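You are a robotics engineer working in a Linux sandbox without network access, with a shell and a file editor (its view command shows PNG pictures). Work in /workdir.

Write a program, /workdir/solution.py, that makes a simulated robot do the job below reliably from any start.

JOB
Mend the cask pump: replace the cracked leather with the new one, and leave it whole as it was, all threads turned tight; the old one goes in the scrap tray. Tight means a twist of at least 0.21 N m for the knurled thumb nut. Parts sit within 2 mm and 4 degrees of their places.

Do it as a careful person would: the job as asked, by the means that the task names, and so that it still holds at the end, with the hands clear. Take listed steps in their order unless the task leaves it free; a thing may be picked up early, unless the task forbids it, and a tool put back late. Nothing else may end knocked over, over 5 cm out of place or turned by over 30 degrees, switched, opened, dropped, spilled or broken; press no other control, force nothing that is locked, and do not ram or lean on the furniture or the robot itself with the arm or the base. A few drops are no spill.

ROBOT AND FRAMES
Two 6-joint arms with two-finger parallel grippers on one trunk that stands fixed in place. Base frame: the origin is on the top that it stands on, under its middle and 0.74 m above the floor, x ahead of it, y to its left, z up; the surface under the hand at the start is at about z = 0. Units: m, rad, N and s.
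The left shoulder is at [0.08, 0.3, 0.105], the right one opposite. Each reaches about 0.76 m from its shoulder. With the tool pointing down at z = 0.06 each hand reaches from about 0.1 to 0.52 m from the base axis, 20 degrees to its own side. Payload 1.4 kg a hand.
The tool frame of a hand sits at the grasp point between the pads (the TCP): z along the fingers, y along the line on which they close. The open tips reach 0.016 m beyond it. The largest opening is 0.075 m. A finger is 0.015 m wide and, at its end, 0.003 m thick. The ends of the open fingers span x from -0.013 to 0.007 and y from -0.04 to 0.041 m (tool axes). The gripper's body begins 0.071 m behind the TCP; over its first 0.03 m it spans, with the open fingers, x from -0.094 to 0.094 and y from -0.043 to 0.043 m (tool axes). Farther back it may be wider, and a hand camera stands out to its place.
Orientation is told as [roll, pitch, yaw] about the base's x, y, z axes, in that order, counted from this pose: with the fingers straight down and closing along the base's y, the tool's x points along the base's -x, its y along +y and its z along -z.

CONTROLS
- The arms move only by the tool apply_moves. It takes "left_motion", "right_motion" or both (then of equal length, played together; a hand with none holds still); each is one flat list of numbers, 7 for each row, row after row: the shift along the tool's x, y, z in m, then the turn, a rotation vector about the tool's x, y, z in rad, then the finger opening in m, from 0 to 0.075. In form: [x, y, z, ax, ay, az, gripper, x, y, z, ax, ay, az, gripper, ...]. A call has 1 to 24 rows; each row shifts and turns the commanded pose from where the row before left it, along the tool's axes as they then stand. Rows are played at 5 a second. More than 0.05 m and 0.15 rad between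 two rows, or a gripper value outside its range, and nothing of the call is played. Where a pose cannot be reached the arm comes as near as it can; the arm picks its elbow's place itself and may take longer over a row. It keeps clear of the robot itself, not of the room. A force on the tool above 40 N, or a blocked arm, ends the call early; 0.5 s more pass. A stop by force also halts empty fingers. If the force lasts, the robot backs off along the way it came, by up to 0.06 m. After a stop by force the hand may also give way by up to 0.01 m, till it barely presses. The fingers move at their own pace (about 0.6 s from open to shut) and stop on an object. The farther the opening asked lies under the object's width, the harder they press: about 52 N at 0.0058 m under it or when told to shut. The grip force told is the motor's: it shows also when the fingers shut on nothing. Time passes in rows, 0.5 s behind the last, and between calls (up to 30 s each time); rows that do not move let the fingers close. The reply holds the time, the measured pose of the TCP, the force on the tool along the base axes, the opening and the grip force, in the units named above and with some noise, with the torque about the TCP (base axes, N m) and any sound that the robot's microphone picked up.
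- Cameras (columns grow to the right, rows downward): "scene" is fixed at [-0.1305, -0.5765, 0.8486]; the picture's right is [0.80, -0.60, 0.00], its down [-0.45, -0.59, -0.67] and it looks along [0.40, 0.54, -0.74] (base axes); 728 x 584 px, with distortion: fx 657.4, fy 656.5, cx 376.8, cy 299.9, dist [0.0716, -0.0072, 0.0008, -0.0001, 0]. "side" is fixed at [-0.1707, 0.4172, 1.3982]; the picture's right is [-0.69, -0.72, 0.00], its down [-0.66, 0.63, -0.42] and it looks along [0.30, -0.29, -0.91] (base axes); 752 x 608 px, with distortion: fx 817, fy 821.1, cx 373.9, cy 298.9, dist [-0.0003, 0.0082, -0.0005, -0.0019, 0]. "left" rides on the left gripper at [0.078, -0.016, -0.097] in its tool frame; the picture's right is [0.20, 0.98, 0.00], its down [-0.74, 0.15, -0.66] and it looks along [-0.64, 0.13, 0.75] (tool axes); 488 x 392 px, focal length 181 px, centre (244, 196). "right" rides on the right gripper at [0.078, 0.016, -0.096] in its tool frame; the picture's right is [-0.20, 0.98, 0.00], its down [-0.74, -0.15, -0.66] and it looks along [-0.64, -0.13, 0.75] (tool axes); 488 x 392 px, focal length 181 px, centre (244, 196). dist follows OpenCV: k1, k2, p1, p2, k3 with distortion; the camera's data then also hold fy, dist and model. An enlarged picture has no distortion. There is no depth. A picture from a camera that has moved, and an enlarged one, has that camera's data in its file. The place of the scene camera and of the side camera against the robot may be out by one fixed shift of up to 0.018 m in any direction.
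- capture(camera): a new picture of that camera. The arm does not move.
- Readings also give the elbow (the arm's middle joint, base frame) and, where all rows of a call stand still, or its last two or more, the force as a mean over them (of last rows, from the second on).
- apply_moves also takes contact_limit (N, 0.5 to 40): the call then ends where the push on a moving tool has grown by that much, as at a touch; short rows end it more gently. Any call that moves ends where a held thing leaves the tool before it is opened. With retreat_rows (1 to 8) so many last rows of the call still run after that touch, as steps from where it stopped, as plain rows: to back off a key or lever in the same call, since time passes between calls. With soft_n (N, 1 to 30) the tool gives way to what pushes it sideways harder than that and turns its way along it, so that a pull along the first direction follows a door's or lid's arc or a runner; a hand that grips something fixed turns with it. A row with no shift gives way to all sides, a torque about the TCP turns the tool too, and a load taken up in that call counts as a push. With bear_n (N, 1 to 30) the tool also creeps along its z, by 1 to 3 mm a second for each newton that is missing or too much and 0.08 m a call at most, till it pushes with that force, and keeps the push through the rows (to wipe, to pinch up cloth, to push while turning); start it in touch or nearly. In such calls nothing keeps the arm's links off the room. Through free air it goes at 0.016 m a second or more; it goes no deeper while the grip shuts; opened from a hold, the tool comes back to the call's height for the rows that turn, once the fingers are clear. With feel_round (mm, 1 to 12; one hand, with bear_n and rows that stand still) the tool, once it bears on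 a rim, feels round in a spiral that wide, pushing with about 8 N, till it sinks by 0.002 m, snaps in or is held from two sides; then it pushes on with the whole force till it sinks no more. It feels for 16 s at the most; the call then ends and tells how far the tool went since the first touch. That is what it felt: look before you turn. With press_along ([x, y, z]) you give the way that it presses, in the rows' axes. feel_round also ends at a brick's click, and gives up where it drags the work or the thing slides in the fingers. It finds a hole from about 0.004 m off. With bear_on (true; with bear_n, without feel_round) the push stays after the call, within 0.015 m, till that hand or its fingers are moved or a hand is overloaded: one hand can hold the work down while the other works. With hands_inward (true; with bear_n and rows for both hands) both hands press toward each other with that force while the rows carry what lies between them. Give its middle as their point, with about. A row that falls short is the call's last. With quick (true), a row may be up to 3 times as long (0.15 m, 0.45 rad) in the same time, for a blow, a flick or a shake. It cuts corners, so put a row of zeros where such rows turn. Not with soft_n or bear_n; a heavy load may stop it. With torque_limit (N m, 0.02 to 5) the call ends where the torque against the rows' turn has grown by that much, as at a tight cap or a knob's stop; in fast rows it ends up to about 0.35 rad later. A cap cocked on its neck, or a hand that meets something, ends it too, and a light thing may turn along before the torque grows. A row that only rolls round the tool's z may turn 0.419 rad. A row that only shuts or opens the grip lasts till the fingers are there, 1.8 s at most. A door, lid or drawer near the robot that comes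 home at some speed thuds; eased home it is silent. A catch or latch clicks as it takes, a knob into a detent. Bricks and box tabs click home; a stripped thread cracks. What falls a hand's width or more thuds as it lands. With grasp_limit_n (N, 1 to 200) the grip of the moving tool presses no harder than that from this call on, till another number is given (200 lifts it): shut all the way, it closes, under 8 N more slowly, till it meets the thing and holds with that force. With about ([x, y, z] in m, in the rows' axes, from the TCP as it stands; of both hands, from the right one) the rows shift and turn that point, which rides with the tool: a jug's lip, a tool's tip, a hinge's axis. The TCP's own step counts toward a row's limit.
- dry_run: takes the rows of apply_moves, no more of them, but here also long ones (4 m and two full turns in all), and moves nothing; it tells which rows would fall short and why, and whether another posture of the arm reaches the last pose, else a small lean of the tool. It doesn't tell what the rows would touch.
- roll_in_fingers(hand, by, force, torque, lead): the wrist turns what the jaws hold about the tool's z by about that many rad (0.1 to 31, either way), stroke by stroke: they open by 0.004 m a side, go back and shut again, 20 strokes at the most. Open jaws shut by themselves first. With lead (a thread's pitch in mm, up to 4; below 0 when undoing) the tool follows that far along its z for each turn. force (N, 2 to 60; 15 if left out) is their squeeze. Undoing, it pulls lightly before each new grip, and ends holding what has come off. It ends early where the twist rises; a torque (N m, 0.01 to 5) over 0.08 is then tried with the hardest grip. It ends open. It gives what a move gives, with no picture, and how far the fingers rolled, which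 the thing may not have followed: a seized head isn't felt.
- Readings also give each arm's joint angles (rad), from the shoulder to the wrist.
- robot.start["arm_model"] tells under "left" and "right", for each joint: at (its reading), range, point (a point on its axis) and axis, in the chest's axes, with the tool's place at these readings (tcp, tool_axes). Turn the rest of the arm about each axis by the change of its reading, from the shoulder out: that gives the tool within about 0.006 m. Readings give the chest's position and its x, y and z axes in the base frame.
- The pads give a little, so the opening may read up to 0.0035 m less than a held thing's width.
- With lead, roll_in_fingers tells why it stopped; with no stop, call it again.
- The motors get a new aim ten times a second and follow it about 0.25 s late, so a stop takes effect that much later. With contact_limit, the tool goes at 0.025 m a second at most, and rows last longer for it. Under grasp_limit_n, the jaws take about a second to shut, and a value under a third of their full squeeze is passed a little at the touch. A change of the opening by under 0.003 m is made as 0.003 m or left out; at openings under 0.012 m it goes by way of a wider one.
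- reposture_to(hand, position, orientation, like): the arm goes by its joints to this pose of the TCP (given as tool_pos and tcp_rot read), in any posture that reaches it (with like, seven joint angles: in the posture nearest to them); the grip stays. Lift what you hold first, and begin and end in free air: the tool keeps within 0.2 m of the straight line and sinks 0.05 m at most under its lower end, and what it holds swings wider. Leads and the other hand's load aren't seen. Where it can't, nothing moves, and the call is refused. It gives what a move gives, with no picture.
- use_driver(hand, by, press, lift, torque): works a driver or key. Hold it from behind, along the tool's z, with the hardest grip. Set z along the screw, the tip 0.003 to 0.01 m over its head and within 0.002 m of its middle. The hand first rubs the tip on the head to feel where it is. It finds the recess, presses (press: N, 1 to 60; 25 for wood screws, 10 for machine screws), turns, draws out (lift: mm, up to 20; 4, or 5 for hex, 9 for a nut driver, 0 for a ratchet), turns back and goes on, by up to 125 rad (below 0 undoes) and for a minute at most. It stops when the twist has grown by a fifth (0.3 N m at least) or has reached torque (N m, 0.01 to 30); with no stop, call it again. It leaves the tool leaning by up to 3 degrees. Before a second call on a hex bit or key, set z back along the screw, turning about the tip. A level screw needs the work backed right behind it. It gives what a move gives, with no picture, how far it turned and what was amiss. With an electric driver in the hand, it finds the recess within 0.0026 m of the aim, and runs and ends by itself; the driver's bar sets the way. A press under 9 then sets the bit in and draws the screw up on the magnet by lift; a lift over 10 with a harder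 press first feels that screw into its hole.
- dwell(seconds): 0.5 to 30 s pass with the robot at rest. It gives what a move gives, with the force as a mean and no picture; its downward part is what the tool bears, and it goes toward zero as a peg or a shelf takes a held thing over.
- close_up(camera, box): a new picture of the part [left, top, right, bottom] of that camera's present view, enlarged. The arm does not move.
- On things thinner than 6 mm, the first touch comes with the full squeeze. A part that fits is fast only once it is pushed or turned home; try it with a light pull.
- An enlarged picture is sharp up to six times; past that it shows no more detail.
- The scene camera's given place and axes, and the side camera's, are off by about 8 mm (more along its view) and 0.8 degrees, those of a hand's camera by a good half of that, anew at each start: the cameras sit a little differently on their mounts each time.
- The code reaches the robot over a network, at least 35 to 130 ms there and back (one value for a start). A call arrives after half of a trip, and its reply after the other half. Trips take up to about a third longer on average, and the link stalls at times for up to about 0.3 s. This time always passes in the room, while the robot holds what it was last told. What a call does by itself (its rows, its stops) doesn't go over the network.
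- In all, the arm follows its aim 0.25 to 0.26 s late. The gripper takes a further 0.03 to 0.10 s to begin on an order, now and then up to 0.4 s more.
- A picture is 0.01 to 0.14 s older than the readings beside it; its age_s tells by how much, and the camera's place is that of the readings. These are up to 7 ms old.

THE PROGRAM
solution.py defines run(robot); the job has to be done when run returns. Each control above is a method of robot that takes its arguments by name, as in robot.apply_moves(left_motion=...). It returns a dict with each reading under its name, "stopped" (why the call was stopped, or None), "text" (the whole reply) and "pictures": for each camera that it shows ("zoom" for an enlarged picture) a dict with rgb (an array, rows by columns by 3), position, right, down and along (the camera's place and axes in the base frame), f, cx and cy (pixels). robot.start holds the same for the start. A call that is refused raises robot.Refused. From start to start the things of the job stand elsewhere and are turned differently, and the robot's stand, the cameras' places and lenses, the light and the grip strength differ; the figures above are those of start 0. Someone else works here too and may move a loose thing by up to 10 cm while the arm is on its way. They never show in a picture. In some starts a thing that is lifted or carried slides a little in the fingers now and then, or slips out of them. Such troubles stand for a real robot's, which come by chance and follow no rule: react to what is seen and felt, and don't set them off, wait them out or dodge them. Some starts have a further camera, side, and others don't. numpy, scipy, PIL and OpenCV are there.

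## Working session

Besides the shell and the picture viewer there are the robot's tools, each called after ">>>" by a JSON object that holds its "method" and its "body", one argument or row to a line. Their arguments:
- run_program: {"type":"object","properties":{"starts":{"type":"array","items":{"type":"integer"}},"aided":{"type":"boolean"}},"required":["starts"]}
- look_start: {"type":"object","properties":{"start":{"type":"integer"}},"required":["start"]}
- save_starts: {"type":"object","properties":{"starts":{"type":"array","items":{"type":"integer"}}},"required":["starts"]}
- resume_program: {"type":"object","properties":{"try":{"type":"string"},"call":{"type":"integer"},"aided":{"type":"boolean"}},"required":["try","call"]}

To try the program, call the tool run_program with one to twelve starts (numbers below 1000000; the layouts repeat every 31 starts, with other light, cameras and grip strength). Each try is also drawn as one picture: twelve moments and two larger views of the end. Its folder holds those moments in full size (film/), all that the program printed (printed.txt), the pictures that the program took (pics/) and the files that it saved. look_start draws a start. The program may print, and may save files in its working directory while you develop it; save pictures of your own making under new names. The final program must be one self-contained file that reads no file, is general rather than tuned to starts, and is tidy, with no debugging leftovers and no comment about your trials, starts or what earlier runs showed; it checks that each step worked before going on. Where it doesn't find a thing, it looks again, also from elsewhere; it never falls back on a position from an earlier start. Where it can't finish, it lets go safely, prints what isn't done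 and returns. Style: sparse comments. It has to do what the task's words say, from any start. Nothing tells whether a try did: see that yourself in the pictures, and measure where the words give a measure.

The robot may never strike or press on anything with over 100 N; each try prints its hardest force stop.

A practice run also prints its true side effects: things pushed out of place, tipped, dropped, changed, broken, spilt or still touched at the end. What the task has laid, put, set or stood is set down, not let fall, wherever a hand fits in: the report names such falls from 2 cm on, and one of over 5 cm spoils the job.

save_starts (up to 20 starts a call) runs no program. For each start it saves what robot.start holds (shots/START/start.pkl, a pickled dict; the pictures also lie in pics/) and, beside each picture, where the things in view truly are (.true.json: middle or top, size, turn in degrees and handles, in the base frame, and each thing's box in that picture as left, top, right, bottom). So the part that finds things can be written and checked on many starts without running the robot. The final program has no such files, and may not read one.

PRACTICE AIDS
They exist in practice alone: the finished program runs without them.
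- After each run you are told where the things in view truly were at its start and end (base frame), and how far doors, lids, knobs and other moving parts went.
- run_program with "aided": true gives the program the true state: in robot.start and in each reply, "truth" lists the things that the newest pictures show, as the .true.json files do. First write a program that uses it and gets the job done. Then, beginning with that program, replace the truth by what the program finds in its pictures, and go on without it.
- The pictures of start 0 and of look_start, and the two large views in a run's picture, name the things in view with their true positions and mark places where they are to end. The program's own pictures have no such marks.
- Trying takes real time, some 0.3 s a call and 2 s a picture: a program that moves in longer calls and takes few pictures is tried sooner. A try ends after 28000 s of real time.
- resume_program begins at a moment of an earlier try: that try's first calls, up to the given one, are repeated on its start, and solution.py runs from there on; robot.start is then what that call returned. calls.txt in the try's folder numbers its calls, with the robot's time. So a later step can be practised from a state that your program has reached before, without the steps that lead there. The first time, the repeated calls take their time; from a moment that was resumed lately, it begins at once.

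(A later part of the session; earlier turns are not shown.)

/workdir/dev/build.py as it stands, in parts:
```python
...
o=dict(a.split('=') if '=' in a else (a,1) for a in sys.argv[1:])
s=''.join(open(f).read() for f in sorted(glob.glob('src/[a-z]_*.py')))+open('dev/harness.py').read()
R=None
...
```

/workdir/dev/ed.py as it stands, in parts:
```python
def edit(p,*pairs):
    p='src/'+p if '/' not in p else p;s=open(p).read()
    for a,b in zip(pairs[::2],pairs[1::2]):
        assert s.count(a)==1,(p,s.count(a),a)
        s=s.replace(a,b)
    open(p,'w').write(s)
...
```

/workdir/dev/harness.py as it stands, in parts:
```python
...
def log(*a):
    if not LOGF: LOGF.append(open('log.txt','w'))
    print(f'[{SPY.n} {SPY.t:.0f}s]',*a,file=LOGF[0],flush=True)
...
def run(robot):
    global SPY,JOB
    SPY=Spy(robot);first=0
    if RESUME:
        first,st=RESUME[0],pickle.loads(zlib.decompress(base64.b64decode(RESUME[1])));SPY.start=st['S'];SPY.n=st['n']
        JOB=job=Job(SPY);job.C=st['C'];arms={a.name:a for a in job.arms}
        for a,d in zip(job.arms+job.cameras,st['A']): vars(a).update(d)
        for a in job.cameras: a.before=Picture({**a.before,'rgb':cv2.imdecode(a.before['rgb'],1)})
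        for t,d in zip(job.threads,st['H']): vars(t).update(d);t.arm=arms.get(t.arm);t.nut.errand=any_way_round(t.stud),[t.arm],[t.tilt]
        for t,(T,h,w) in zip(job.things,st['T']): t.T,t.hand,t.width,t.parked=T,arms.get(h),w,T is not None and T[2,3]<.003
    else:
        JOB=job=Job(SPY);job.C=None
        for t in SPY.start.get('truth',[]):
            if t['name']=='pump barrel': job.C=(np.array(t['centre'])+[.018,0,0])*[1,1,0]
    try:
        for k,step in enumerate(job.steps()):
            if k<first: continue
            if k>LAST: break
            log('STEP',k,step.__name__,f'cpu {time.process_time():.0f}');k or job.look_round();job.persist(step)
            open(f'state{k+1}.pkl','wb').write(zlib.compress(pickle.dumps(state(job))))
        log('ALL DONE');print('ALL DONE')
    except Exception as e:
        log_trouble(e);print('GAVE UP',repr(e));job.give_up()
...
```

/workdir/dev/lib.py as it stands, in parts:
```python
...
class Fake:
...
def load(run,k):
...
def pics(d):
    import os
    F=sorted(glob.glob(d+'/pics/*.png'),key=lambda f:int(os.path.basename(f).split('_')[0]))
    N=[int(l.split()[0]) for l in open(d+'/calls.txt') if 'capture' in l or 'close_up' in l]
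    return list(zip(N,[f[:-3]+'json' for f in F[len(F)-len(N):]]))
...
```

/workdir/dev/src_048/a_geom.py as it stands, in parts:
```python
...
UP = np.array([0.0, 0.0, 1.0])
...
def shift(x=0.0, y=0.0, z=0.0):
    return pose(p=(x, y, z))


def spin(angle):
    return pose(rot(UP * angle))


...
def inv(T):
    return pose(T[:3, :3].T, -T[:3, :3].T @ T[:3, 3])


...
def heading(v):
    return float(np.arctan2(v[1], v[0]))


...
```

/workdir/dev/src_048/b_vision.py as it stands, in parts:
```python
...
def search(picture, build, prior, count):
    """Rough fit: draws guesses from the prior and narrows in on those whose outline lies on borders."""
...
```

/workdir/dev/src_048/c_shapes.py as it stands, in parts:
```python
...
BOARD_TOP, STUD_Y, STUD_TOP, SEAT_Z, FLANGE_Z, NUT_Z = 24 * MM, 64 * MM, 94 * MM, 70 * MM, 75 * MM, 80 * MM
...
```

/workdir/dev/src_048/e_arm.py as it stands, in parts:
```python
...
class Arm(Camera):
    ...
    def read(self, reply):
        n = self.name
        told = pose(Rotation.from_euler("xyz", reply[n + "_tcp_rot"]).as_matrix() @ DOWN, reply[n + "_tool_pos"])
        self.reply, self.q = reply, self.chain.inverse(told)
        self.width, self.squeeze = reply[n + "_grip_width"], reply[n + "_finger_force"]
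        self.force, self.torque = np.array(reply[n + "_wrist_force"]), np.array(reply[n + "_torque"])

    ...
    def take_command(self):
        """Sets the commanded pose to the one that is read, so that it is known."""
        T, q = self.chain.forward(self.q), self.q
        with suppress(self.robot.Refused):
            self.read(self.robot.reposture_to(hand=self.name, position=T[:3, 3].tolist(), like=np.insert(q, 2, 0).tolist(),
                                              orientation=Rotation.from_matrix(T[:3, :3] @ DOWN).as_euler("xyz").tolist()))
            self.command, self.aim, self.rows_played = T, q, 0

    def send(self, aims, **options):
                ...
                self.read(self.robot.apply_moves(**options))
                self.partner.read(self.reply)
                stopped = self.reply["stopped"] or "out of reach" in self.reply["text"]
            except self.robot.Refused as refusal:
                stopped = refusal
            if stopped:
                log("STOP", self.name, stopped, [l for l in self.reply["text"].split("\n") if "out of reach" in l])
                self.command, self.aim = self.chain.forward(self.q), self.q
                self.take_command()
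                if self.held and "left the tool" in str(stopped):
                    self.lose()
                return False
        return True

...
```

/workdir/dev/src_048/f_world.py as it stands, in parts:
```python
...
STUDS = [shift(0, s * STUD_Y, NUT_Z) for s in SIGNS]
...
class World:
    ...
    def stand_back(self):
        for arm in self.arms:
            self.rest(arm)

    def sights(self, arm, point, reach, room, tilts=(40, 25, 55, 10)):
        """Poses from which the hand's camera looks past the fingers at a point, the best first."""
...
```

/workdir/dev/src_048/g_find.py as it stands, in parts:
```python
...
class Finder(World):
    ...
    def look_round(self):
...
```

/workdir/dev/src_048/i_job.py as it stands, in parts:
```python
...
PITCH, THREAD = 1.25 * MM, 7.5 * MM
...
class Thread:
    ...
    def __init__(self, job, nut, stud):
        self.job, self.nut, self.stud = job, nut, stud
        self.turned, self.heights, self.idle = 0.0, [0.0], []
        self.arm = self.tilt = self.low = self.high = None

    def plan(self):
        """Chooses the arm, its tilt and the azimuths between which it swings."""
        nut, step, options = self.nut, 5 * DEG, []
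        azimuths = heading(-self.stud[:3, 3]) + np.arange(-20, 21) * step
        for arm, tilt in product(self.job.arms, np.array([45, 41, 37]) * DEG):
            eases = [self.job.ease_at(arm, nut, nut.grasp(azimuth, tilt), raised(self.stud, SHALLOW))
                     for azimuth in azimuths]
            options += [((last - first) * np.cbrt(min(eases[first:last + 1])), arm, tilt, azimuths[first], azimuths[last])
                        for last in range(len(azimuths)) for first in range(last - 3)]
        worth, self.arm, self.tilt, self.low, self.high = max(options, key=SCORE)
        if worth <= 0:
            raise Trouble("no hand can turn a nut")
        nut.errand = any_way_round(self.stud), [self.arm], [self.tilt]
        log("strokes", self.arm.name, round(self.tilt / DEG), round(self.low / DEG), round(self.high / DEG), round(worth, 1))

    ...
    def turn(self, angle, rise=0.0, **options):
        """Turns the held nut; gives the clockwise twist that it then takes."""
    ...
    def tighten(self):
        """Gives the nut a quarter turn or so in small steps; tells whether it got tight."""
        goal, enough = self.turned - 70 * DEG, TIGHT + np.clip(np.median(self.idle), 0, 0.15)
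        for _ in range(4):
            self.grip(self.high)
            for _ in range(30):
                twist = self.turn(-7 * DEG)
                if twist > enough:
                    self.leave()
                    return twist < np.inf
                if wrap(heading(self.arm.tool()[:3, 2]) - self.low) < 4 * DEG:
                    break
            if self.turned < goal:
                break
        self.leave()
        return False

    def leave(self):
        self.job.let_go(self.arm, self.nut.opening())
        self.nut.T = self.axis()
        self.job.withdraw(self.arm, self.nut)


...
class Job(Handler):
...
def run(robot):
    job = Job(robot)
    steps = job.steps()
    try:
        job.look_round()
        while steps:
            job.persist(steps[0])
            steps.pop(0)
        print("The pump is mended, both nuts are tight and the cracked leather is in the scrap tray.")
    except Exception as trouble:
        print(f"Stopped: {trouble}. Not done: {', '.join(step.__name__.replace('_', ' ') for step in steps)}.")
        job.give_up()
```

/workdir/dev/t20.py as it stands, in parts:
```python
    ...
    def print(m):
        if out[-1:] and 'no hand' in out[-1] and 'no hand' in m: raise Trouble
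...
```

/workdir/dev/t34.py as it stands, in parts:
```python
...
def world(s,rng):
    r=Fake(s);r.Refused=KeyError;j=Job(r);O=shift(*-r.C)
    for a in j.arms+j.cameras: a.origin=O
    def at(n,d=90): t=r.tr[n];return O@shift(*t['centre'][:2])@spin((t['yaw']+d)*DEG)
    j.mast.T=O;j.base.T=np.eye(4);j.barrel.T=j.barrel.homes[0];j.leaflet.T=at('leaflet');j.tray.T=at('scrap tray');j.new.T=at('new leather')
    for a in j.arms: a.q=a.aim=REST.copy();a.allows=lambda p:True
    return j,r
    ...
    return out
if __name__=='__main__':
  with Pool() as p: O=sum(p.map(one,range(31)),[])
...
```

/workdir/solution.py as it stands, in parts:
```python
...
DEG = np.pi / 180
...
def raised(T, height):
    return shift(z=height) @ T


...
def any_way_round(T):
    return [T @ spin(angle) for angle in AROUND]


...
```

```bash
cd /workdir && python - <<'E'
exec(open('dev/ed.py').read())
edit('e_arm.py','''                self.take_command()
                if self.held and''','''                self.take_command()
                self.partner.take_command()
                if self.held and''')
edit('i_job.py','nut.errand = any_way_round(self.stud), [self.arm], [self.tilt]','nut.errand = any_way_round(raised(self.stud, THREAD)), [self.arm], [self.tilt]')
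edit('dev/harness.py','any_way_round(t.stud)','any_way_round(raised(t.stud,THREAD))')
E
cat dev/final.py; python dev/final.py; wc solution.py; grep -n "log" solution.py | head; awk 'length>130' solution.py | wc -l; sed -n 1,140p solution.py
```

```text
import glob,re
s=''.join(open(f).read() for f in sorted(glob.glob('src/[a-z]_*.py')))
s=''.join(l for l in s.splitlines(True) if not re.match(r'\s*log(_\w+)?\(',l))
open('solution.py','w').write(s);compile(s,'solution.py','exec');print(len(s.splitlines()),'lines')
1970 lines
 1970 11490 94860 solution.py
130:    """Brightness and two hues, as logarithms, so that differences don't depend on the light."""
131:    r, g, b = np.moveaxis(np.log(np.asarray(rgb, np.float32) + 14), -1, 0)
1091:        image = np.log(picture.smooth + 14)
1125:    blue = np.log(cv2.GaussianBlur(picture.smooth[..., 2], (0, 0), 1.2) + 14)
3
"""Mends the cask pump: nuts off, barrel off, leathers swapped, barrel on, nuts tight."""
from contextlib import contextmanager, suppress
from itertools import islice, product
from operator import itemgetter

import cv2
import numpy as np
from scipy.linalg import block_diag
from scipy.ndimage import maximum_filter
from scipy.spatial import ConvexHull
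from scipy.spatial.distance import cdist
from scipy.spatial.transform import Rotation

MM = 0.001
DEG = np.pi / 180
UP = np.array([0.0, 0.0, 1.0])
DOWN = np.diag([-1.0, 1.0, -1.0])
SCORE = itemgetter(0)


class Trouble(Exception):
    """A step could not be done."""


class Lost(Trouble):
    """A thing isn't where it was thought to be."""

    def __init__(self, thing, what):
        super().__init__(f"the {thing.name} {what}")
        self.thing = thing


class OutOfReach(Lost):
    """No hand gets at a thing."""


# ---------------------------------------------------------------- poses

def rot(v):
    return cv2.Rodrigues(np.array(v, float))[0]


def rotvec(R):
    v = np.array([R[2, 1] - R[1, 2], R[0, 2] - R[2, 0], R[1, 0] - R[0, 1]]) / 2
    s, c = norm(v), (R[0, 0] + R[1, 1] + R[2, 2] - 1) / 2
    if c < -0.9:
        return Rotation.from_matrix(R[:3, :3]).as_rotvec()
    return v if s < 1e-9 else v * np.arctan2(s, c) / s


def norm(v):
    return float(np.sqrt(np.dot(v, v)))


def pose(R=None, p=(0, 0, 0)):
    T = np.eye(4)
    if R is not None:
        T[:3, :3] = R[:3, :3]
    T[:3, 3] = p
    return T


def shift(x=0.0, y=0.0, z=0.0):
    return pose(p=(x, y, z))


def spin(angle):
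    return pose(rot(UP * angle))


def raised(T, height):
    return shift(z=height) @ T


def nudge(x):
    return pose(rot(x[3:6]), x[:3])


def inv(T):
    return pose(T[:3, :3].T, -T[:3, :3].T @ T[:3, 3])


def apply(T, points):
    return np.asarray(points) @ T[:3, :3].T + T[:3, 3]


def gap(A, B):
    """Shift and turn from pose A to pose B, along the outer axes."""
    return np.concatenate([B[:3, 3] - A[:3, 3], rotvec(B[:3, :3] @ A[:3, :3].T)])


def moved(T, x):
    return pose(rot(x[3:6]) @ T[:3, :3], T[:3, 3] + x[:3])


def heading(v):
    return float(np.arctan2(v[1], v[0]))


def wrap(angle):
    return (angle + np.pi) % (2 * np.pi) - np.pi


def lean(T):
    return float(np.arccos(np.clip(T[2, 2], -1, 1)))


def box(middle, *half):
    return middle + np.array(list(product((1, -1), repeat=3))) * half


def spread(*sigmas):
    return np.diag(np.square(np.hstack(sigmas), dtype=float))


# ---------------------------------------------------------------- fitting shapes to pictures

COLOURS = {
    "table": (185, 158, 120), "board": (160, 103, 52), "green": (45, 56, 42), "brass": (170, 116, 28),
    "steel": (145, 130, 115), "leather": (200, 122, 58), "cracked": (62, 44, 40), "hand": (58, 52, 48),
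    "handle": (105, 62, 35), "tray": (160, 50, 35), "hole": (70, 60, 50), "paper": (215, 198, 175),
    "steel face": (150, 150, 150),
}
LOOKS = list(COLOURS)
STUFF = np.array([LOOKS.index(name.split()[0]) for name in LOOKS])
PALE = [LOOKS.index(name) for name in ("steel", "steel face", "paper")]


def tint(rgb):
    """Brightness and two hues, as logarithms, so that differences don't depend on the light."""
    r, g, b = np.moveaxis(np.log(np.asarray(rgb, np.float32) + 14), -1, 0)
    return np.stack([0.12 * r + 0.2 * g + 0.03 * b, 1.6 * (r - g), g - b], -1)


TINTS = tint(list(COLOURS.values()))
ANY_BORDER = 0.22


class Solid:
    """A convex piece of one colour; `traced` tells whether its outline is exact enough to fit."""
```

```bash
cd /workdir && python - <<'E'
import re,glob
for f in sorted(glob.glob('runs/048_*/log.txt')):
    L=open(f).read().split('\n');step=None;out={}
    tw=[];cur=[]
    for l in L:
        m=re.search(r'STEP (\d)',l)
        if m: step=int(m[1])
        if 'lowered' in l and step in(4,5,6): out[step]=out.get(step,0)+1
        if 'FAIL' in l: out['F%d'%step]=out.get('F%d'%step,0)+1
        if step==7:
            m=re.search(r'twist (\S+)',l)
            if m: cur.append(float(m[1]))
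            elif 'look' in l and cur: tw.append(cur[-1]);cur=[]
    if cur: tw.append(cur[-1])
    print(f[9:17],out,tw)
E
```

```text
start124 {4: 1, 5: 2, 'F6': 1, 6: 2} [0.05, 0.1, 0.03, 0.1, 0.2, 0.5, 0.83, 0.91, 1.0]
start125 {4: 1, 5: 2, 6: 2} [0.05, 0.07, 0.04, 0.01, 0.05, 0.05, 0.53, 0.5, 0.82, 0.5]
start126 {4: 1, 5: 2, 6: 2} [0.04, 0.03, 0.06, 0.48, 0.06, 0.86, 0.61, 0.92, 0.99]
start127 {4: 1, 5: 2, 6: 3} [0.07, 0.05, 0.08, 0.05, 0.05, 0.05, 0.08, 0.76, 0.52, 0.68, 0.73]
start128 {4: 1, 5: 2, 6: 3} [0.04, 0.1, 0.06, 0.08, 0.38, 0.04, 0.06, 0.76, 0.76, 0.82, 0.48]
start129 {4: 1, 5: 2, 6: 40} [0.1, 0.08, 0.02, 0.04, 0.56, 0.25, 0.62, 0.72, 0.64, 0.81]
start133 {4: 1, 5: 2, 6: 2} [0.06, 0.05, 0.08, 0.04, 0.44, 0.08, 0.61, 0.63, 0.69, 0.68]
start134 {4: 1, 5: 2, 6: 9} [0.06, 0.02, 0.06, 0.07, 0.09, 0.19, 0.08, 0.59, 0.9, 0.67, 0.92]
start135 {4: 1, 5: 2, 6: 9} [0.05, 0.02, 0.05, 0.06, 0.08, 0.05, 0.55, 0.53, 0.64, 0.61]
start137 {4: 1, 5: 2, 6: 2} [0.04, 0.06, 0.06, 0.08, 0.02, 0.49, 0.08, 0.51, 0.77, 0.55]
start139 {'F1': 1, 4: 1, 5: 3, 6: 2} [0.07, 0.08, 0.06, 0.06, 0.35, 0.1, 0.77, 0.61, 0.62, 0.51]
```

```bash
cd /workdir && python - <<'E'
exec(open('dev/ed.py').read())
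edit('i_job.py','''        self.turned, self.heights, self.idle = 0.0, [0.0], []
''','''        self.turned, self.twist, self.heights, self.idle = 0.0, 0.0, [0.0], []
''','''                twist = self.turn(-7 * DEG)
                if twist > enough:
                    self.leave()
                    return twist < np.inf
''','''                self.twist = self.turn(-7 * DEG)
                if self.twist > enough:
                    self.leave()
                    return self.twist < np.inf
''','''        print("The pump is mended, both nuts are tight and the cracked leather is in the scrap tray.")
''','''        twists = " and ".join(f"{thread.twist:.2f}" for thread in job.threads)
        print(f"The pump is mended, its nuts took {twists} N m and the cracked leather is in the scrap tray.")
''')
E
python dev/final.py; rm -rf dev/src_049; cp -r src dev/src_049; cp solution.py dev/final_049.py; python -m pyflakes solution.py 2>/dev/null | head; python -c "
print([31*m+k for m,k in zip(range(20,200,13),(7,8,12,14,16,17,18,19,20,22,23,27))])"
```

```text
1971 lines
[627, 1031, 1438, 1843, 2248, 2652, 3056, 3460, 3864, 4269, 4673, 5080]
```

>>> {"method": "run_program", "body": {
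  "starts": [627,1031,1438,1843,2248,2652,3056,3460,3864,4269,4673,5080]
}}

```text
start 627: the program ran to its end; ended at 2534 s after 1722 calls; force stops 0; side effects: none; picture: runs/049_start627/film.png
truly, at the start (base frame, m): new leather middle [0.165, 0.164, 0.01], turned -5.0 degrees; pump barrel middle [0.339, 0.1, 0.151], turned -90.0 degrees; knurled thumb nut middle [0.357, 0.164, 0.089], turned -90.0 degrees; knurled thumb nut middle [0.357, 0.036, 0.089], turned -90.0 degrees; scrap top [0.317, -0.17, 0.004], turned -90.0 degrees; scrap tray middle [0.317, -0.17, 0.011], turned -90.0 degrees; leaflet middle [0.558, 0.464, 0.133], turned -83.0 degrees
truly, at the end (base frame, m): new leather middle [0.356, 0.1, 0.08], turned -93.0 degrees; pump barrel middle [0.338, 0.101, 0.151], turned -90.0 degrees; knurled thumb nut middle [0.357, 0.164, 0.088], turned -165.0 degrees; knurled thumb nut middle [0.357, 0.036, 0.088], turned 174.0 degrees; cracked leather middle [0.316, -0.17, 0.014], turned -178.0 degrees; scrap top [0.317, -0.17, 0.004], turned -90.0 degrees; scrap tray middle [0.317, -0.17, 0.011], turned -90.0 degrees; leaflet middle [0.56, 0.465, 0.133], turned -82.0 degrees
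Held up: the nut slipped out.
Held up: the nut isn't where it should be.
The pump is mended, its nuts took 0.55 and 0.61 N m and the cracked leather is in the scrap tray.

start 1031: the program ran to its end; ended at 2667 s after 1905 calls; force stops 0; side effects: none; picture: runs/049_start1031/film.png
truly, at the start (base frame, m): new leather middle [0.229, 0.171, 0.01], turned -118.0 degrees; pump barrel middle [0.289, 0.0, 0.151], turned -90.0 degrees; knurled thumb nut middle [0.307, 0.064, 0.089], turned -90.0 degrees; knurled thumb nut middle [0.307, -0.064, 0.089], turned -90.0 degrees; scrap top [0.267, -0.27, 0.004], turned -90.0 degrees; leaflet middle [0.553, 0.204, 0.133], turned -104.0 degrees; scrap tray middle [0.267, -0.27, 0.011], turned -90.0 degrees
truly, at the end (base frame, m): new leather middle [0.306, -0.001, 0.08], turned 135.0 degrees; pump barrel middle [0.288, 0.0, 0.151], turned -90.0 degrees; knurled thumb nut middle [0.307, 0.064, 0.088], turned -96.0 degrees; knurled thumb nut middle [0.307, -0.064, 0.088], turned -129.0 degrees; cracked leather middle [0.266, -0.271, 0.014], turned -180.0 degrees; scrap top [0.267, -0.27, 0.004], turned -90.0 degrees; scrap tray middle [0.267, -0.27, 0.011], turned -90.0 degrees; leaflet middle [0.553, 0.204, 0.133], turned -104.0 degrees
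Held up: the new leather doesn't lie flat in its seat.
Held up: the barrel slipped out.
The pump is mended, its nuts took 0.56 and 0.54 N m and the cracked leather is in the scrap tray.

start 1438: the program ran to its end; ended at 35 s after 26 calls; force stops 0; side effects: none; picture: runs/049_start1438/film.png
truly, at the start (base frame, m): new leather middle [0.226, 0.394, 0.01], turned -21.0 degrees; pump barrel middle [0.239, 0.15, 0.151], turned -90.0 degrees; knurled thumb nut middle [0.257, 0.214, 0.089], turned -90.0 degrees; knurled thumb nut middle [0.257, 0.086, 0.089], turned -90.0 degrees; scrap top [0.217, -0.12, 0.004], turned -90.0 degrees; scrap tray middle [0.217, -0.12, 0.011], turned -90.0 degrees; leaflet middle [0.458, 0.548, 0.133], turned -109.0 degrees
truly, at the end (base frame, m): new leather middle [0.226, 0.394, 0.01], turned -21.0 degrees; pump barrel middle [0.239, 0.15, 0.151], turned -90.0 degrees; knurled thumb nut middle [0.257, 0.214, 0.089], turned -90.0 degrees; knurled thumb nut middle [0.257, 0.086, 0.089], turned -90.0 degrees; scrap top [0.217, -0.12, 0.004], turned -90.0 degrees; scrap tray middle [0.217, -0.12, 0.011], turned -90.0 degrees; leaflet middle [0.458, 0.548, 0.133], turned -109.0 degrees
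Held up: the left hand's camera doesn't find the pump.
Held up: the left hand's camera doesn't find the pump.
Held up: the left hand's camera doesn't find the pump.
Held up: the left hand's camera doesn't find the pump.
Held up: the left hand's camera doesn't find the pump.
Held up: the left hand's camera doesn't find the pump.
Held up: the left hand's camera doesn't find the pump.
Held up: the left hand's camera doesn't find the pump.
Held up: the left hand's camera doesn't find the pump.
Held up: the left hand's camera doesn't find the pump.
Held up: the left hand's camera doesn't find the pump.
Held up: the left hand's camera doesn't find the pump.
Stopped: the left hand's camera doesn't find the pump. Not done: survey, take off nuts, take off barrel, scrap old leather, seat new leather, refit barrel, put on nuts, tighten nuts, stand back.

start 1843: the program ran to its end; ended at 3002 s after 1991 calls; force stops 0; side effects: none; picture: runs/049_start1843/film.png
truly, at the start (base frame, m): new leather middle [0.339, 0.336, 0.01], turned 53.0 degrees; pump barrel middle [0.339, 0.15, 0.151], turned -90.0 degrees; knurled thumb nut middle [0.357, 0.214, 0.089], turned -90.0 degrees; knurled thumb nut middle [0.357, 0.086, 0.089], turned -90.0 degrees; scrap top [0.317, -0.12, 0.004], turned -90.0 degrees; scrap tray middle [0.317, -0.12, 0.011], turned -90.0 degrees; leaflet middle [0.533, 0.522, 0.133], turned -91.0 degrees
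truly, at the end (base frame, m): new leather middle [0.357, 0.151, 0.08], turned -7.0 degrees; pump barrel middle [0.339, 0.151, 0.151], turned -90.0 degrees; knurled thumb nut middle [0.357, 0.214, 0.088], turned -128.0 degrees; knurled thumb nut middle [0.357, 0.086, 0.088], turned -90.0 degrees; cracked leather middle [0.317, -0.119, 0.014], turned -118.0 degrees; scrap top [0.317, -0.121, 0.004], turned -90.0 degrees; scrap tray middle [0.317, -0.121, 0.011], turned -90.0 degrees; leaflet middle [0.533, 0.522, 0.133], turned -91.0 degrees
Held up: the nut slipped out.
Held up: the nut slipped out.
Held up: the nut isn't where it should be.
Held up: the nut slipped out.
The pump is mended, its nuts took 1.05 and 0.94 N m and the cracked leather is in the scrap tray.

start 2248: the program ran to its end; ended at 2868 s after 1868 calls; force stops 0; side effects: none; picture: runs/049_start2248/film.png
truly, at the start (base frame, m): new leather middle [0.191, 0.393, 0.01], turned -122.0 degrees; pump barrel middle [0.339, 0.15, 0.151], turned -90.0 degrees; knurled thumb nut middle [0.357, 0.214, 0.089], turned -90.0 degrees; knurled thumb nut middle [0.357, 0.086, 0.089], turned -90.0 degrees; scrap top [0.317, -0.12, 0.004], turned -90.0 degrees; scrap tray middle [0.317, -0.12, 0.011], turned -90.0 degrees; leaflet middle [0.588, 0.514, 0.133], turned -96.0 degrees
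truly, at the end (base frame, m): pump barrel middle [0.339, 0.151, 0.151], turned -90.0 degrees; knurled thumb nut middle [0.357, 0.214, 0.088], turned 125.0 degrees; knurled thumb nut middle [0.357, 0.086, 0.088], turned -87.0 degrees; cracked leather middle [0.318, -0.121, 0.014], turned -119.0 degrees; scrap top [0.318, -0.123, 0.004], turned -90.0 degrees; scrap tray middle [0.318, -0.123, 0.011], turned -90.0 degrees; leaflet middle [0.596, 0.523, 0.133], turned -95.0 degrees
Held up: the nut slipped out.
The pump is mended, its nuts took 0.48 and 0.59 N m and the cracked leather is in the scrap tray.

start 2652: the program ran to its end; ended at 2717 s after 1792 calls; force stops 0; side effects: none; picture: runs/049_start2652/film.png
truly, at the start (base frame, m): new leather middle [0.244, 0.061, 0.01], turned -144.0 degrees; pump barrel middle [0.339, 0.1, 0.151], turned -90.0 degrees; knurled thumb nut middle [0.357, 0.164, 0.089], turned -90.0 degrees; knurled thumb nut middle [0.357, 0.036, 0.089], turned -90.0 degrees; scrap top [0.317, -0.17, 0.004], turned -90.0 degrees; scrap tray middle [0.317, -0.17, 0.011], turned -90.0 degrees; leaflet middle [0.535, 0.436, 0.133], turned -78.0 degrees
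truly, at the end (base frame, m): new leather middle [0.356, 0.1, 0.08], turned -113.0 degrees; pump barrel middle [0.338, 0.101, 0.151], turned -90.0 degrees; knurled thumb nut middle [0.357, 0.164, 0.088], turned -178.0 degrees; knurled thumb nut middle [0.357, 0.036, 0.089], turned -41.0 degrees; cracked leather middle [0.314, -0.171, 0.014], turned -179.0 degrees; scrap top [0.317, -0.17, 0.004], turned -90.0 degrees; scrap tray middle [0.317, -0.17, 0.011], turned -90.0 degrees; leaflet middle [0.535, 0.436, 0.133], turned -78.0 degrees
The pump is mended, its nuts took 0.61 and 0.57 N m and the cracked leather is in the scrap tray.

start 3056: the program ran to its end; ended at 2697 s after 1876 calls; force stops 0; side effects: none; picture: runs/049_start3056/film.png
truly, at the start (base frame, m): new leather middle [0.199, 0.147, 0.01], turned -84.0 degrees; pump barrel middle [0.339, 0.1, 0.151], turned -90.0 degrees; knurled thumb nut middle [0.357, 0.164, 0.089], turned -90.0 degrees; knurled thumb nut middle [0.357, 0.036, 0.089], turned -90.0 degrees; scrap top [0.317, -0.17, 0.004], turned -90.0 degrees; scrap tray middle [0.317, -0.17, 0.011], turned -90.0 degrees; leaflet middle [0.659, 0.447, 0.133], turned -84.0 degrees
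truly, at the end (base frame, m): new leather middle [0.356, 0.099, 0.08], turned -41.0 degrees; pump barrel middle [0.338, 0.101, 0.151], turned -90.0 degrees; knurled thumb nut middle [0.357, 0.164, 0.088], turned -163.0 degrees; knurled thumb nut middle [0.357, 0.036, 0.088], turned -71.0 degrees; cracked leather middle [0.318, -0.171, 0.014], turned -119.0 degrees; scrap top [0.318, -0.172, 0.004], turned -90.0 degrees; scrap tray middle [0.318, -0.172, 0.011], turned -90.0 degrees
Held up: the nut slipped out.
The pump is mended, its nuts took 0.82 and 0.84 N m and the cracked leather is in the scrap tray.

start 3460: the program ran to its end; ended at 2487 s after 1726 calls; force stops 0; side effects: none; picture: runs/049_start3460/film.png
truly, at the start (base frame, m): new leather middle [0.205, -0.079, 0.01], turned 108.0 degrees; pump barrel middle [0.289, -0.05, 0.151], turned -90.0 degrees; knurled thumb nut middle [0.307, 0.014, 0.089], turned -90.0 degrees; knurled thumb nut middle [0.307, -0.114, 0.089], turned -90.0 degrees; scrap top [0.267, -0.32, 0.004], turned -90.0 degrees; scrap tray middle [0.267, -0.32, 0.011], turned -90.0 degrees; leaflet middle [0.518, 0.138, 0.133], turned -90.0 degrees
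truly, at the end (base frame, m): new leather middle [0.307, -0.049, 0.08], turned 124.0 degrees; pump barrel middle [0.288, -0.05, 0.151], turned -90.0 degrees; knurled thumb nut middle [0.307, 0.014, 0.088], turned -79.0 degrees; knurled thumb nut middle [0.307, -0.114, 0.088], turned -132.0 degrees; cracked leather middle [0.269, -0.319, 0.014], turned 166.0 degrees; scrap top [0.268, -0.321, 0.004], turned -90.0 degrees; scrap tray middle [0.268, -0.321, 0.011], turned -90.0 degrees; leaflet middle [0.518, 0.138, 0.133], turned -90.0 degrees
The pump is mended, its nuts took 0.61 and 0.86 N m and the cracked leather is in the scrap tray.

start 3864: the program ran to its end; ended at 2518 s after 1678 calls; force stops 0; side effects: none; picture: runs/049_start3864/film.png
truly, at the start (base frame, m): new leather middle [0.145, 0.144, 0.01], turned 171.0 degrees; pump barrel middle [0.289, 0.0, 0.151], turned -90.0 degrees; knurled thumb nut middle [0.307, 0.064, 0.089], turned -90.0 degrees; knurled thumb nut middle [0.307, -0.064, 0.089], turned -90.0 degrees; scrap top [0.267, -0.27, 0.004], turned -90.0 degrees; scrap tray middle [0.267, -0.27, 0.011], turned -90.0 degrees; leaflet middle [0.584, 0.324, 0.133], turned -93.0 degrees
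truly, at the end (base frame, m): new leather middle [0.306, 0.0, 0.08], turned 110.0 degrees; pump barrel middle [0.289, 0.001, 0.151], turned -89.0 degrees; knurled thumb nut middle [0.307, 0.064, 0.088], turned -162.0 degrees; knurled thumb nut middle [0.307, -0.064, 0.088], turned -99.0 degrees; cracked leather middle [0.265, -0.271, 0.014], turned -179.0 degrees; scrap top [0.267, -0.27, 0.004], turned -90.0 degrees; scrap tray middle [0.267, -0.27, 0.011], turned -90.0 degrees; leaflet middle [0.584, 0.324, 0.133], turned -93.0 degrees
The pump is mended, its nuts took 0.89 and 0.52 N m and the cracked leather is in the scrap tray.

start 4269: the program ran to its end; ended at 2522 s after 1694 calls; force stops 0; side effects: none; picture: runs/049_start4269/film.png
truly, at the start (base frame, m): new leather middle [0.174, 0.226, 0.01], turned -1.0 degrees; pump barrel middle [0.289, -0.05, 0.151], turned -90.0 degrees; knurled thumb nut middle [0.307, 0.014, 0.089], turned -90.0 degrees; knurled thumb nut middle [0.307, -0.114, 0.089], turned -90.0 degrees; scrap top [0.267, -0.32, 0.004], turned -90.0 degrees; scrap tray middle [0.267, -0.32, 0.011], turned -90.0 degrees; leaflet middle [0.572, 0.147, 0.133], turned -103.0 degrees
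truly, at the end (base frame, m): new leather middle [0.307, -0.051, 0.08], turned 30.0 degrees; pump barrel middle [0.288, -0.05, 0.151], turned -90.0 degrees; knurled thumb nut middle [0.307, 0.014, 0.088], turned -131.0 degrees; knurled thumb nut middle [0.307, -0.114, 0.088], turned -139.0 degrees; cracked leather middle [0.27, -0.318, 0.014], turned 166.0 degrees; scrap top [0.267, -0.32, 0.004], turned -90.0 degrees; scrap tray middle [0.267, -0.32, 0.011], turned -90.0 degrees; leaflet middle [0.572, 0.147, 0.133], turned -103.0 degrees
The pump is mended, its nuts took 0.70 and 0.75 N m and the cracked leather is in the scrap tray.

start 4673: the program ran to its end; ended at 2768 s after 2061 calls; force stops 0; side effects: none; picture: runs/049_start4673/film.png
truly, at the start (base frame, m): new leather middle [0.142, 0.058, 0.01], turned 72.0 degrees; pump barrel middle [0.289, -0.05, 0.151], turned -90.0 degrees; knurled thumb nut middle [0.307, 0.014, 0.089], turned -90.0 degrees; knurled thumb nut middle [0.307, -0.114, 0.089], turned -90.0 degrees; scrap top [0.267, -0.32, 0.004], turned -90.0 degrees; scrap tray middle [0.267, -0.32, 0.011], turned -90.0 degrees; leaflet middle [0.517, 0.219, 0.133], turned -71.0 degrees
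truly, at the end (base frame, m): new leather middle [0.307, -0.051, 0.08], turned 28.0 degrees; pump barrel middle [0.289, -0.05, 0.151], turned -89.0 degrees; knurled thumb nut middle [0.307, 0.014, 0.088], turned -86.0 degrees; knurled thumb nut middle [0.307, -0.114, 0.088], turned -179.0 degrees; cracked leather middle [0.266, -0.318, 0.014], turned 165.0 degrees; scrap top [0.267, -0.32, 0.004], turned -90.0 degrees; scrap tray middle [0.267, -0.32, 0.011], turned -90.0 degrees; leaflet middle [0.517, 0.219, 0.133], turned -71.0 degrees
Held up: the nut slipped out.
Held up: the nut isn't where it should be.
Held up: the new leather slipped out.
Held up: the nut slipped out.
Held up: the nut slipped out.
The pump is mended, its nuts took 0.51 and 0.79 N m and the cracked leather is in the scrap tray.

start 5080: the program ran to its end; ended at 2452 s after 1716 calls; force stops 0; side effects: none; picture: runs/049_start5080/film.png
truly, at the start (base frame, m): new leather middle [0.178, 0.176, 0.01], turned 98.0 degrees; pump barrel middle [0.289, 0.05, 0.151], turned -90.0 degrees; knurled thumb nut middle [0.307, 0.114, 0.089], turned -90.0 degrees; knurled thumb nut middle [0.307, -0.014, 0.089], turned -90.0 degrees; scrap top [0.267, -0.22, 0.004], turned -90.0 degrees; leaflet middle [0.543, 0.264, 0.133], turned -110.0 degrees; scrap tray middle [0.267, -0.22, 0.011], turned -90.0 degrees
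truly, at the end (base frame, m): new leather middle [0.307, 0.049, 0.08], turned 77.0 degrees; pump barrel middle [0.289, 0.049, 0.151], turned -89.0 degrees; knurled thumb nut middle [0.307, 0.114, 0.088], turned -138.0 degrees; knurled thumb nut middle [0.307, -0.014, 0.088], turned -170.0 degrees; cracked leather middle [0.266, -0.223, 0.014], turned -76.0 degrees; scrap top [0.267, -0.22, 0.004], turned -90.0 degrees; scrap tray middle [0.267, -0.22, 0.011], turned -90.0 degrees; leaflet middle [0.543, 0.264, 0.133], turned -110.0 degrees
The pump is mended, its nuts took 0.59 and 0.67 N m and the cracked leather is in the scrap tray.
```

```bash
cd /workdir; cat runs/049_start1438/calls.txt | cut -c1-60 | tr '\n' ';'; ls runs/049_start1438/pics | grep png | tr '\n' ' '
```

```text
1 0.9 s reposture_to;2 1.0 s close_up;3 1.9 s reposture_to;4 1.9 s close_up;5 2.1 s close_up;6 2.2 s close_up;7 5.6 s close_up;8 5.7 s close_up;9 8.7 s capture;10 9.6 s capture;11 10.5 s capture;12 11.3 s capture;13 17.1 s apply_moves;14 22.1 s apply_moves;15 22.2 s capture;16 23.1 s capture;17 23.9 s capture;18 24.8 s capture;19 25.7 s close_up;20 25.8 s close_up;21 28.9 s close_up;22 29.0 s close_up;23 32.0 s close_up;24 32.2 s close_up;25 32.4 s dry_run;26 34.6 s apply_moves;000_left.png 000_right.png 000_scene.png 000_side.png 002_zoom.png 004_zoom.png 005_zoom.png 006_zoom.png 007_zoom.png 009_zoom.png 010_side.png 011_scene.png 012_left.png 013_right.png 018_side.png 019_scene.png 020_left.png 021_right.png 022_zoom.png 023_zoom.png 024_zoom.png 026_zoom.png 027_zoom.png 028_zoom.png 
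```

>>> {"method": "save_starts", "body": {
  "starts": [1438,2248]
}}

```text
shots/1438: start.pkl, pics/000_scene.true.json, pics/000_right.true.json, pics/000_left.true.json, pics/000_side.true.json
shots/2248: start.pkl, pics/000_scene.true.json, pics/000_right.true.json, pics/000_left.true.json, pics/000_side.true.json
```

View /workdir/runs/049_start1438/film.png

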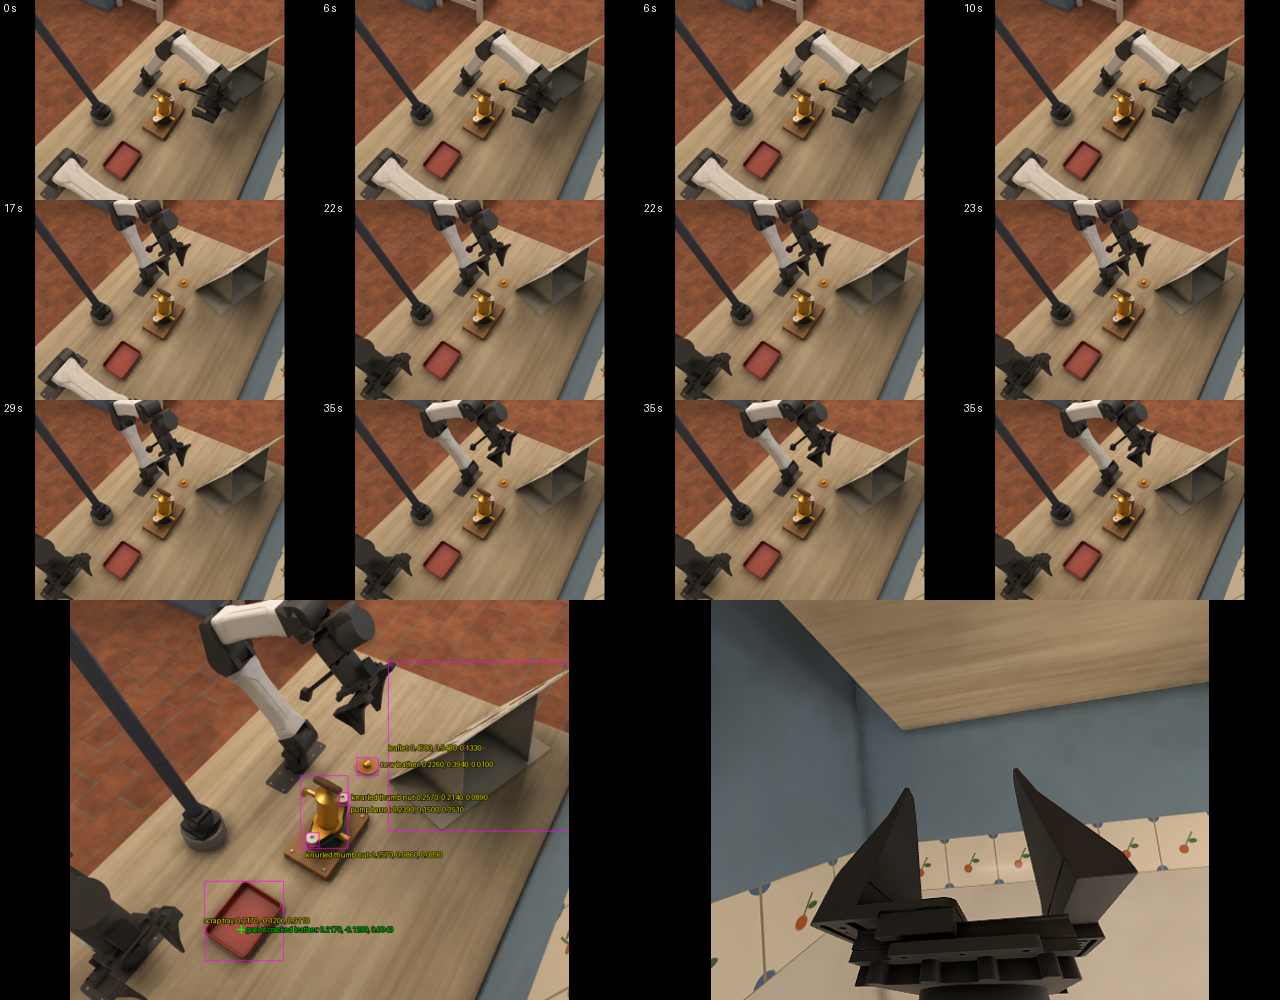

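```bash
cd /workdir && cat > dev/t42.py <<'E'
# calibration sights under leaflet/pump estimation errors
exec(open('dev/t34.py').read().split('def one')[0])
def one(s):
    out=[]
    for seed in range(int(sys.argv[1])):
        rng=np.random.default_rng(s+1000*seed);j,r=world(s,rng);j.tray.T=j.new.T=None
        for n,T in zip(j.nuts,STUDS): n.T=T
        d=rng.normal(size=3)*[.015,.015,.05]*(seed>0)-[.01*(seed>0),0,0];j.leaflet.T=shift(*d[:2])@j.leaflet.T@spin(d[2])
        e=shift(*rng.normal(size=2)*.015*(seed>0))
        for a in j.arms: a.origin=e@a.origin
        j.leaflet.T=e@j.leaflet.T;j.mast.T=e@j.mast.T
        out.append('/'.join(','.join(str(len(j.sights(a,UP*SEAT_Z,reach,room*k))) for k in (1,.3)) for a in j.arms[:1] for reach,room in((.36,.07),(.24,.035))))
    return f'{s} '+'  '.join(out)
with Pool() as p:
    for o in p.imap(one,[int(a) for a in sys.argv[2:]] or range(31)): print(o,flush=True)
E
export OMP_NUM_THREADS=1 OPENBLAS_NUM_THREADS=1; time python dev/t42.py 6; cat dev/t20.py
```

```text
0 18,21/14,21  18,21/14,19  18,21/13,20  17,20/14,20  19,22/15,21  17,19/14,21
1 10,12/15,21  9,12/14,18  11,14/16,22  9,11/13,17  10,13/16,22  9,11/15,20
2 13,15/18,22  10,13/16,21  15,17/18,22  10,13/17,22  18,22/18,22  16,20/18,22
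3 5,6/12,10  7,8/9,12  2,5/9,10  2,3/15,15  7,10/9,11  9,11/10,13
4 10,14/14,21  13,17/16,22  9,12/14,21  12,15/15,21  10,13/15,21  10,13/14,21
5 12,15/18,23  13,17/18,22  12,15/18,22  13,16/16,21  11,15/18,22  15,18/16,21
6 14,15/15,18  10,10/12,18  16,10/12,17  11,13/17,22  10,11/12,17  14,16/11,16
7 12,15/18,23  11,15/18,22  11,17/18,22  10,13/16,21  14,16/12,19  15,18/18,23
8 18,21/15,22  9,12/16,21  18,21/15,22  18,22/14,22  19,24/16,22  19,22/16,22
9 12,15/18,22  13,17/18,22  10,14/16,21  15,19/18,22  15,19/18,22  12,17/18,22
10 10,14/14,20  12,17/12,20  14,19/13,21  9,15/16,21  16,23/14,21  13,16/14,21
11 12,15/18,23  13,17/18,22  14,17/17,22  12,15/16,21  15,20/18,22  19,23/18,22
12 4,6/10,9  7,10/13,12  3,5/10,10  6,10/9,12  0,2/10,13  9,12/12,14
13 10,14/14,20  9,12/16,20  11,14/15,21  15,19/15,21  10,13/16,21  9,12/14,21
14 10,12/15,21  10,13/16,21  10,13/16,21  12,16/16,23  10,12/13,17  9,12/16,21
15 10,14/15,21  9,12/14,21  12,15/14,21  10,13/15,21  9,12/14,21  9,13/15,21
16 10,12/15,21  9,9/15,20  12,16/14,18  12,13/14,19  9,12/15,21  11,14/16,21
17 12,15/18,23  11,15/18,22  17,20/16,21  9,11/16,21  9,11/16,21  10,13/17,22
18 12,15/18,23  10,13/17,22  16,19/17,22  17,21/16,21  12,17/18,22  9,11/16,21
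19 9,9/15,22  18,22/14,22  19,21/16,22  19,9/15,22  9,9/15,22  10,10/16,21
20 18,21/15,22  15,19/16,23  19,23/17,22  18,22/14,22  13,17/15,22  16,21/15,22
21 13,15/18,23  10,13/16,21  10,13/18,22  9,12/16,21  9,11/14,20  14,17/17,22
22 9,9/15,22  9,9/15,22  9,9/16,22  19,9/15,22  9,9/15,22  19,23/15,22
23 9,9/15,22  20,23/16,22  18,21/15,22  18,21/15,22  19,9/16,22  19,9/15,22
24 10,13/15,21  12,18/17,23  11,14/16,22  9,12/15,21  16,19/16,22  9,12/15,21
25 3,8/11,9  2,3/9,15  0,3/10,12  9,12/11,13  0,2/9,12  7,11/9,13
26 14,16/13,19  14,16/13,20  11,16/13,19  14,16/13,19  10,11/10,17  10,10/11,17
27 10,14/14,21  10,14/14,21  18,20/15,21  14,18/15,22  14,19/15,21  9,12/14,21
28 10,12/15,21  10,13/14,18  13,15/16,22  11,14/16,22  15,10/15,20  12,16/16,22
29 18,21/14,21  15,19/13,20  16,21/14,19  14,17/14,20  17,19/14,20  19,22/15,20
30 10,14/14,21  16,20/16,23  15,9/12,17  9,11/14,20  11,15/14,21  10,13/14,21
# kinematic dry run of the whole job on true layouts; args: mode seed layouts...
exec(open('dev/lib.py').read())
import traceback
from multiprocessing import Pool
cv2.setNumThreads(1)
MODE,SEED=sys.argv[1],int(sys.argv[2])
def one(s):
    global log,log_trouble,print
    r=Fake(s);r.Refused=KeyError;j=Job(r);O=shift(*-r.C);out=[];rng=np.random.default_rng(s+100*SEED);t0=time.time();worst=[(1,'')]
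    def log(*a):
        if a[0] in(('take','strokes') if MODE=='plain' else ('take',) if MODE=='move' else ('turn up',)): out.append(' '.join(str(x) for x in a if not isinstance(x,np.ndarray)).replace(' leather','').replace('left','L').replace('right','R').replace('take ',''))
    def log_trouble(e):
        out.append(f'!!{e} {traceback.extract_tb(e.__traceback__)[-1].name}')
        if 'free way' in str(e):
            L=list(traceback.walk_tb(e.__traceback__))[-1][0].f_locals
            out.append(str([(np.round(q,2).tolist(),round(x*1000+3)) for q,x in L['ends']])+'/'.join(f.name for f in traceback.extract_tb(e.__traceback__)));raise e
    for a in j.arms+j.cameras: a.origin=O
    def at(n,d=90): t=r.tr[n];return O@shift(*t['centre'][:2])@spin((t['yaw']+d)*DEG)
    j.mast.T=O;j.base.T=np.eye(4);j.barrel.T=j.barrel.homes[0];j.leaflet.T=at('leaflet')@nudge(rng.normal(size=6)*[.01,.01,0,0,0,.04]-[.008,0,0,0,0,0]);j.tray.T=at('scrap tray');j.new.T=at('new leather')
    for n,T in zip(j.nuts,STUDS): n.T=T
    for a in j.arms:
        a.error[6:12]=rng.normal(size=6)*[.005,.005,.005,.04,.04,.04];a.q=a.aim=REST-a.error[6:12]
        def follow(path,rest=1,a=a,**k):
            names=[f.name for f in traceback.extract_stack()]
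            if not a.held: a.width=a.grip
            if 'travel' not in names:
                near=min(j.known(j.base,j.tray),key=lambda t:norm(gap(t.pose(),a.tool())[:3])-.6*t.size*(t is j.barrel))
                for q in path: worst[0]=min(worst[0],(round(j.room(a,q,ignore=a.held or near)*1000,1),'/'.join(names[-4:-1])+' '+(a.held or near).name+' vs '+min(j.known(a.held or near),key=lambda t:distance(np.vstack(a.balls(q)),t.solids,t.pose(),.1)-.02*(t in(j.leaflet,j.mast))).name))
            elif a.held and MODE=='drop' and a.held is VICTIM and not DONE:
                DONE.append(1);t=a.held;a.q=a.aim=path[len(path)//2]-a.error[6:12];t.give(None)
                while True:
                    ang=rng.choice([90,180] if t in j.nuts else [91,115,63,106] if t is j.barrel else [180]);T=t.settled(shift(*(t.T[:2,3]+rng.normal(size=2)*.06))@spin(rng.uniform(0,7))@pose(rot([0,ang*DEG,0]))@spin({115:90,63:161,106:128}.get(ang,0)*DEG*rng.choice([-1,1])))
                    if clear(t,T): break
                t.T=T;out.append(f'DROP {ang} {T[:2,3]*1000}');a.width=0;raise Lost(t,'slipped')
            a.q=a.aim=path[-1]-a.error[6:12];return True
        def set_grip(w,a=a,**k): a.grip=w;a.width=w+.012*('grip' in [f.name for f in traceback.extract_stack()][-2])
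        a.follow,a.set_grip,a.bear,a.allows=follow,set_grip,lambda l:None,lambda p:True
        a.settle=lambda T,*x,a=a,**k:a.move(T)*0
    def clear(t,T):
        P=np.c_[apply(T,t.points),np.zeros(len(t.points))]
        return all(distance(P,o.solids,o.pose(),.1)>.002 for o in j.known(t)) and j.floor(T[:3,3],t)==0 and norm(T[:3,3]-j.foot_near(T[:3,3]))>.12
    DONE=[];VICTIM=j.nuts[rng.integers(2)] if len(sys.argv)<4 or sys.argv[3].isdigit() else getattr(j,sys.argv[3])
    j.look=lambda *a,**k:True
    def find(t):
        if not t.over_pump(): j.stand_back()
        if not j.face(t.middle(),.17+t.size): out.append('noface')
    j.find=find
    for th in j.threads:
        def unscrew(th=th): th.grip(th.low);th.turn(th.high-th.low);th.grip(th.low);th.heights=[THREAD]*9;th.turn(th.high-th.low);th.comes_off();j.lift(th.nut)
        def run_down(th=th): th.plan();th.set_on();th.turn(th.low-th.high);th.heights=[0]*9;th.grip(th.high);th.idle=[0];th.leave()
        def tighten(th=th): th.grip(th.high);th.leave();return True
        th.unscrew,th.run_down,th.tighten=unscrew,run_down,tighten
    def print(m):
        if out[-1:] and 'no hand' in out[-1] and 'no hand' in m: raise Trouble
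    try:
        for step in (j.take_off_nuts,j.take_off_barrel,j.scrap_old_leather,j.seat_new_leather,j.refit_barrel,j.put_on_nuts,j.tighten_nuts,j.stand_back):
            if MODE=='move':
                for t in {'seat_new_leather':[j.new],'refit_barrel':[j.barrel],'put_on_nuts':j.nuts}.get(step.__name__,[]):
                    for _ in range(99):
                        T=shift(*rot(UP*rng.uniform(0,7))[0]*rng.uniform(.04,.1))@t.T@spin(rng.normal()*.4)
                        if clear(t,T): t.T=T;break
            j.persist(step)
        res='ok'
    except Trouble as e: res='FAIL'
    del print
    return f'{s} {res} {time.time()-t0:.0f}s {worst[0][0]} {worst[0][1]} | '+'; '.join(dict.fromkeys(out))
with Pool() as p:
    for o in p.imap(one,[int(a) for a in sys.argv[3:] if a.isdigit()] or range(31)): print(o,flush=True)
real	0m23.852s
user	0m45.156s
sys	0m1.044s
```

```bash
cd /workdir && cat > dev/t43.py <<'E'
# replay look_round of a run from its saved pictures
exec(open('dev/lib.py').read())
def replay(run):
    s=int(run.split('start')[1]);r=Fake(s);r.Refused=KeyError;it=iter(pics('runs/'+run))
    def nxt(camera,box=None):
        f=next(it)[1];d={**json.load(open(f)),'rgb':cv2.imread(f[:-4]+'png')[...,::-1].copy()};return dict(pictures={'zoom':d,camera:d})
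    r.capture=r.close_up=nxt;j=Job(r)
    for a in j.arms:
        def follow(path,*x,a=a,**k): a.q=a.aim=path[-1];return True
        a.follow,a.take_command,a.allows=follow,lambda:None,lambda p:True
    j.look_round();j.stand_back();T=inv(j.mast.T)@j.leaflet.T;t=r.tr['leaflet']
    print(run,'leaflet',round(j.votes.max(),2),T[:2,3]*1000,round(heading(T[:3,0])/DEG),t['centre'],t['yaw']+90,'pump',inv(j.mast.T)[:3,3]*1000,r.C*1000)
    return j
if __name__=='__main__':
  for run in sys.argv[1:]:
    j=replay(run)
    for reach in (.42,.36,.3,.24): print(reach,[len(j.sights(j.arms[0],UP*SEAT_Z,reach,room)) for room in (.07,.04,.02)])
E
python dev/t43.py 049_start1438 049_start2248
```

```text
049_start1438 leaflet 1.94 [451.2 547.4] -18 [0.458, 0.548, 0.133] -19.0 pump [252.1 166.1   0. ] [257. 150.   0.]
0.42 [0, 0, 0]
0.36 [0, 0, 0]
0.3 [5, 12, 21]
0.24 [4, 16, 12]
049_start2248 leaflet 2.89 [587.7 521.4] -6 [0.588, 0.514, 0.133] -6.0 pump [348.5 144.1   0. ] [357. 150.   0.]
0.42 [12, 13, 13]
0.36 [9, 12, 12]
0.3 [18, 11, 11]
0.24 [15, 14, 19]
```

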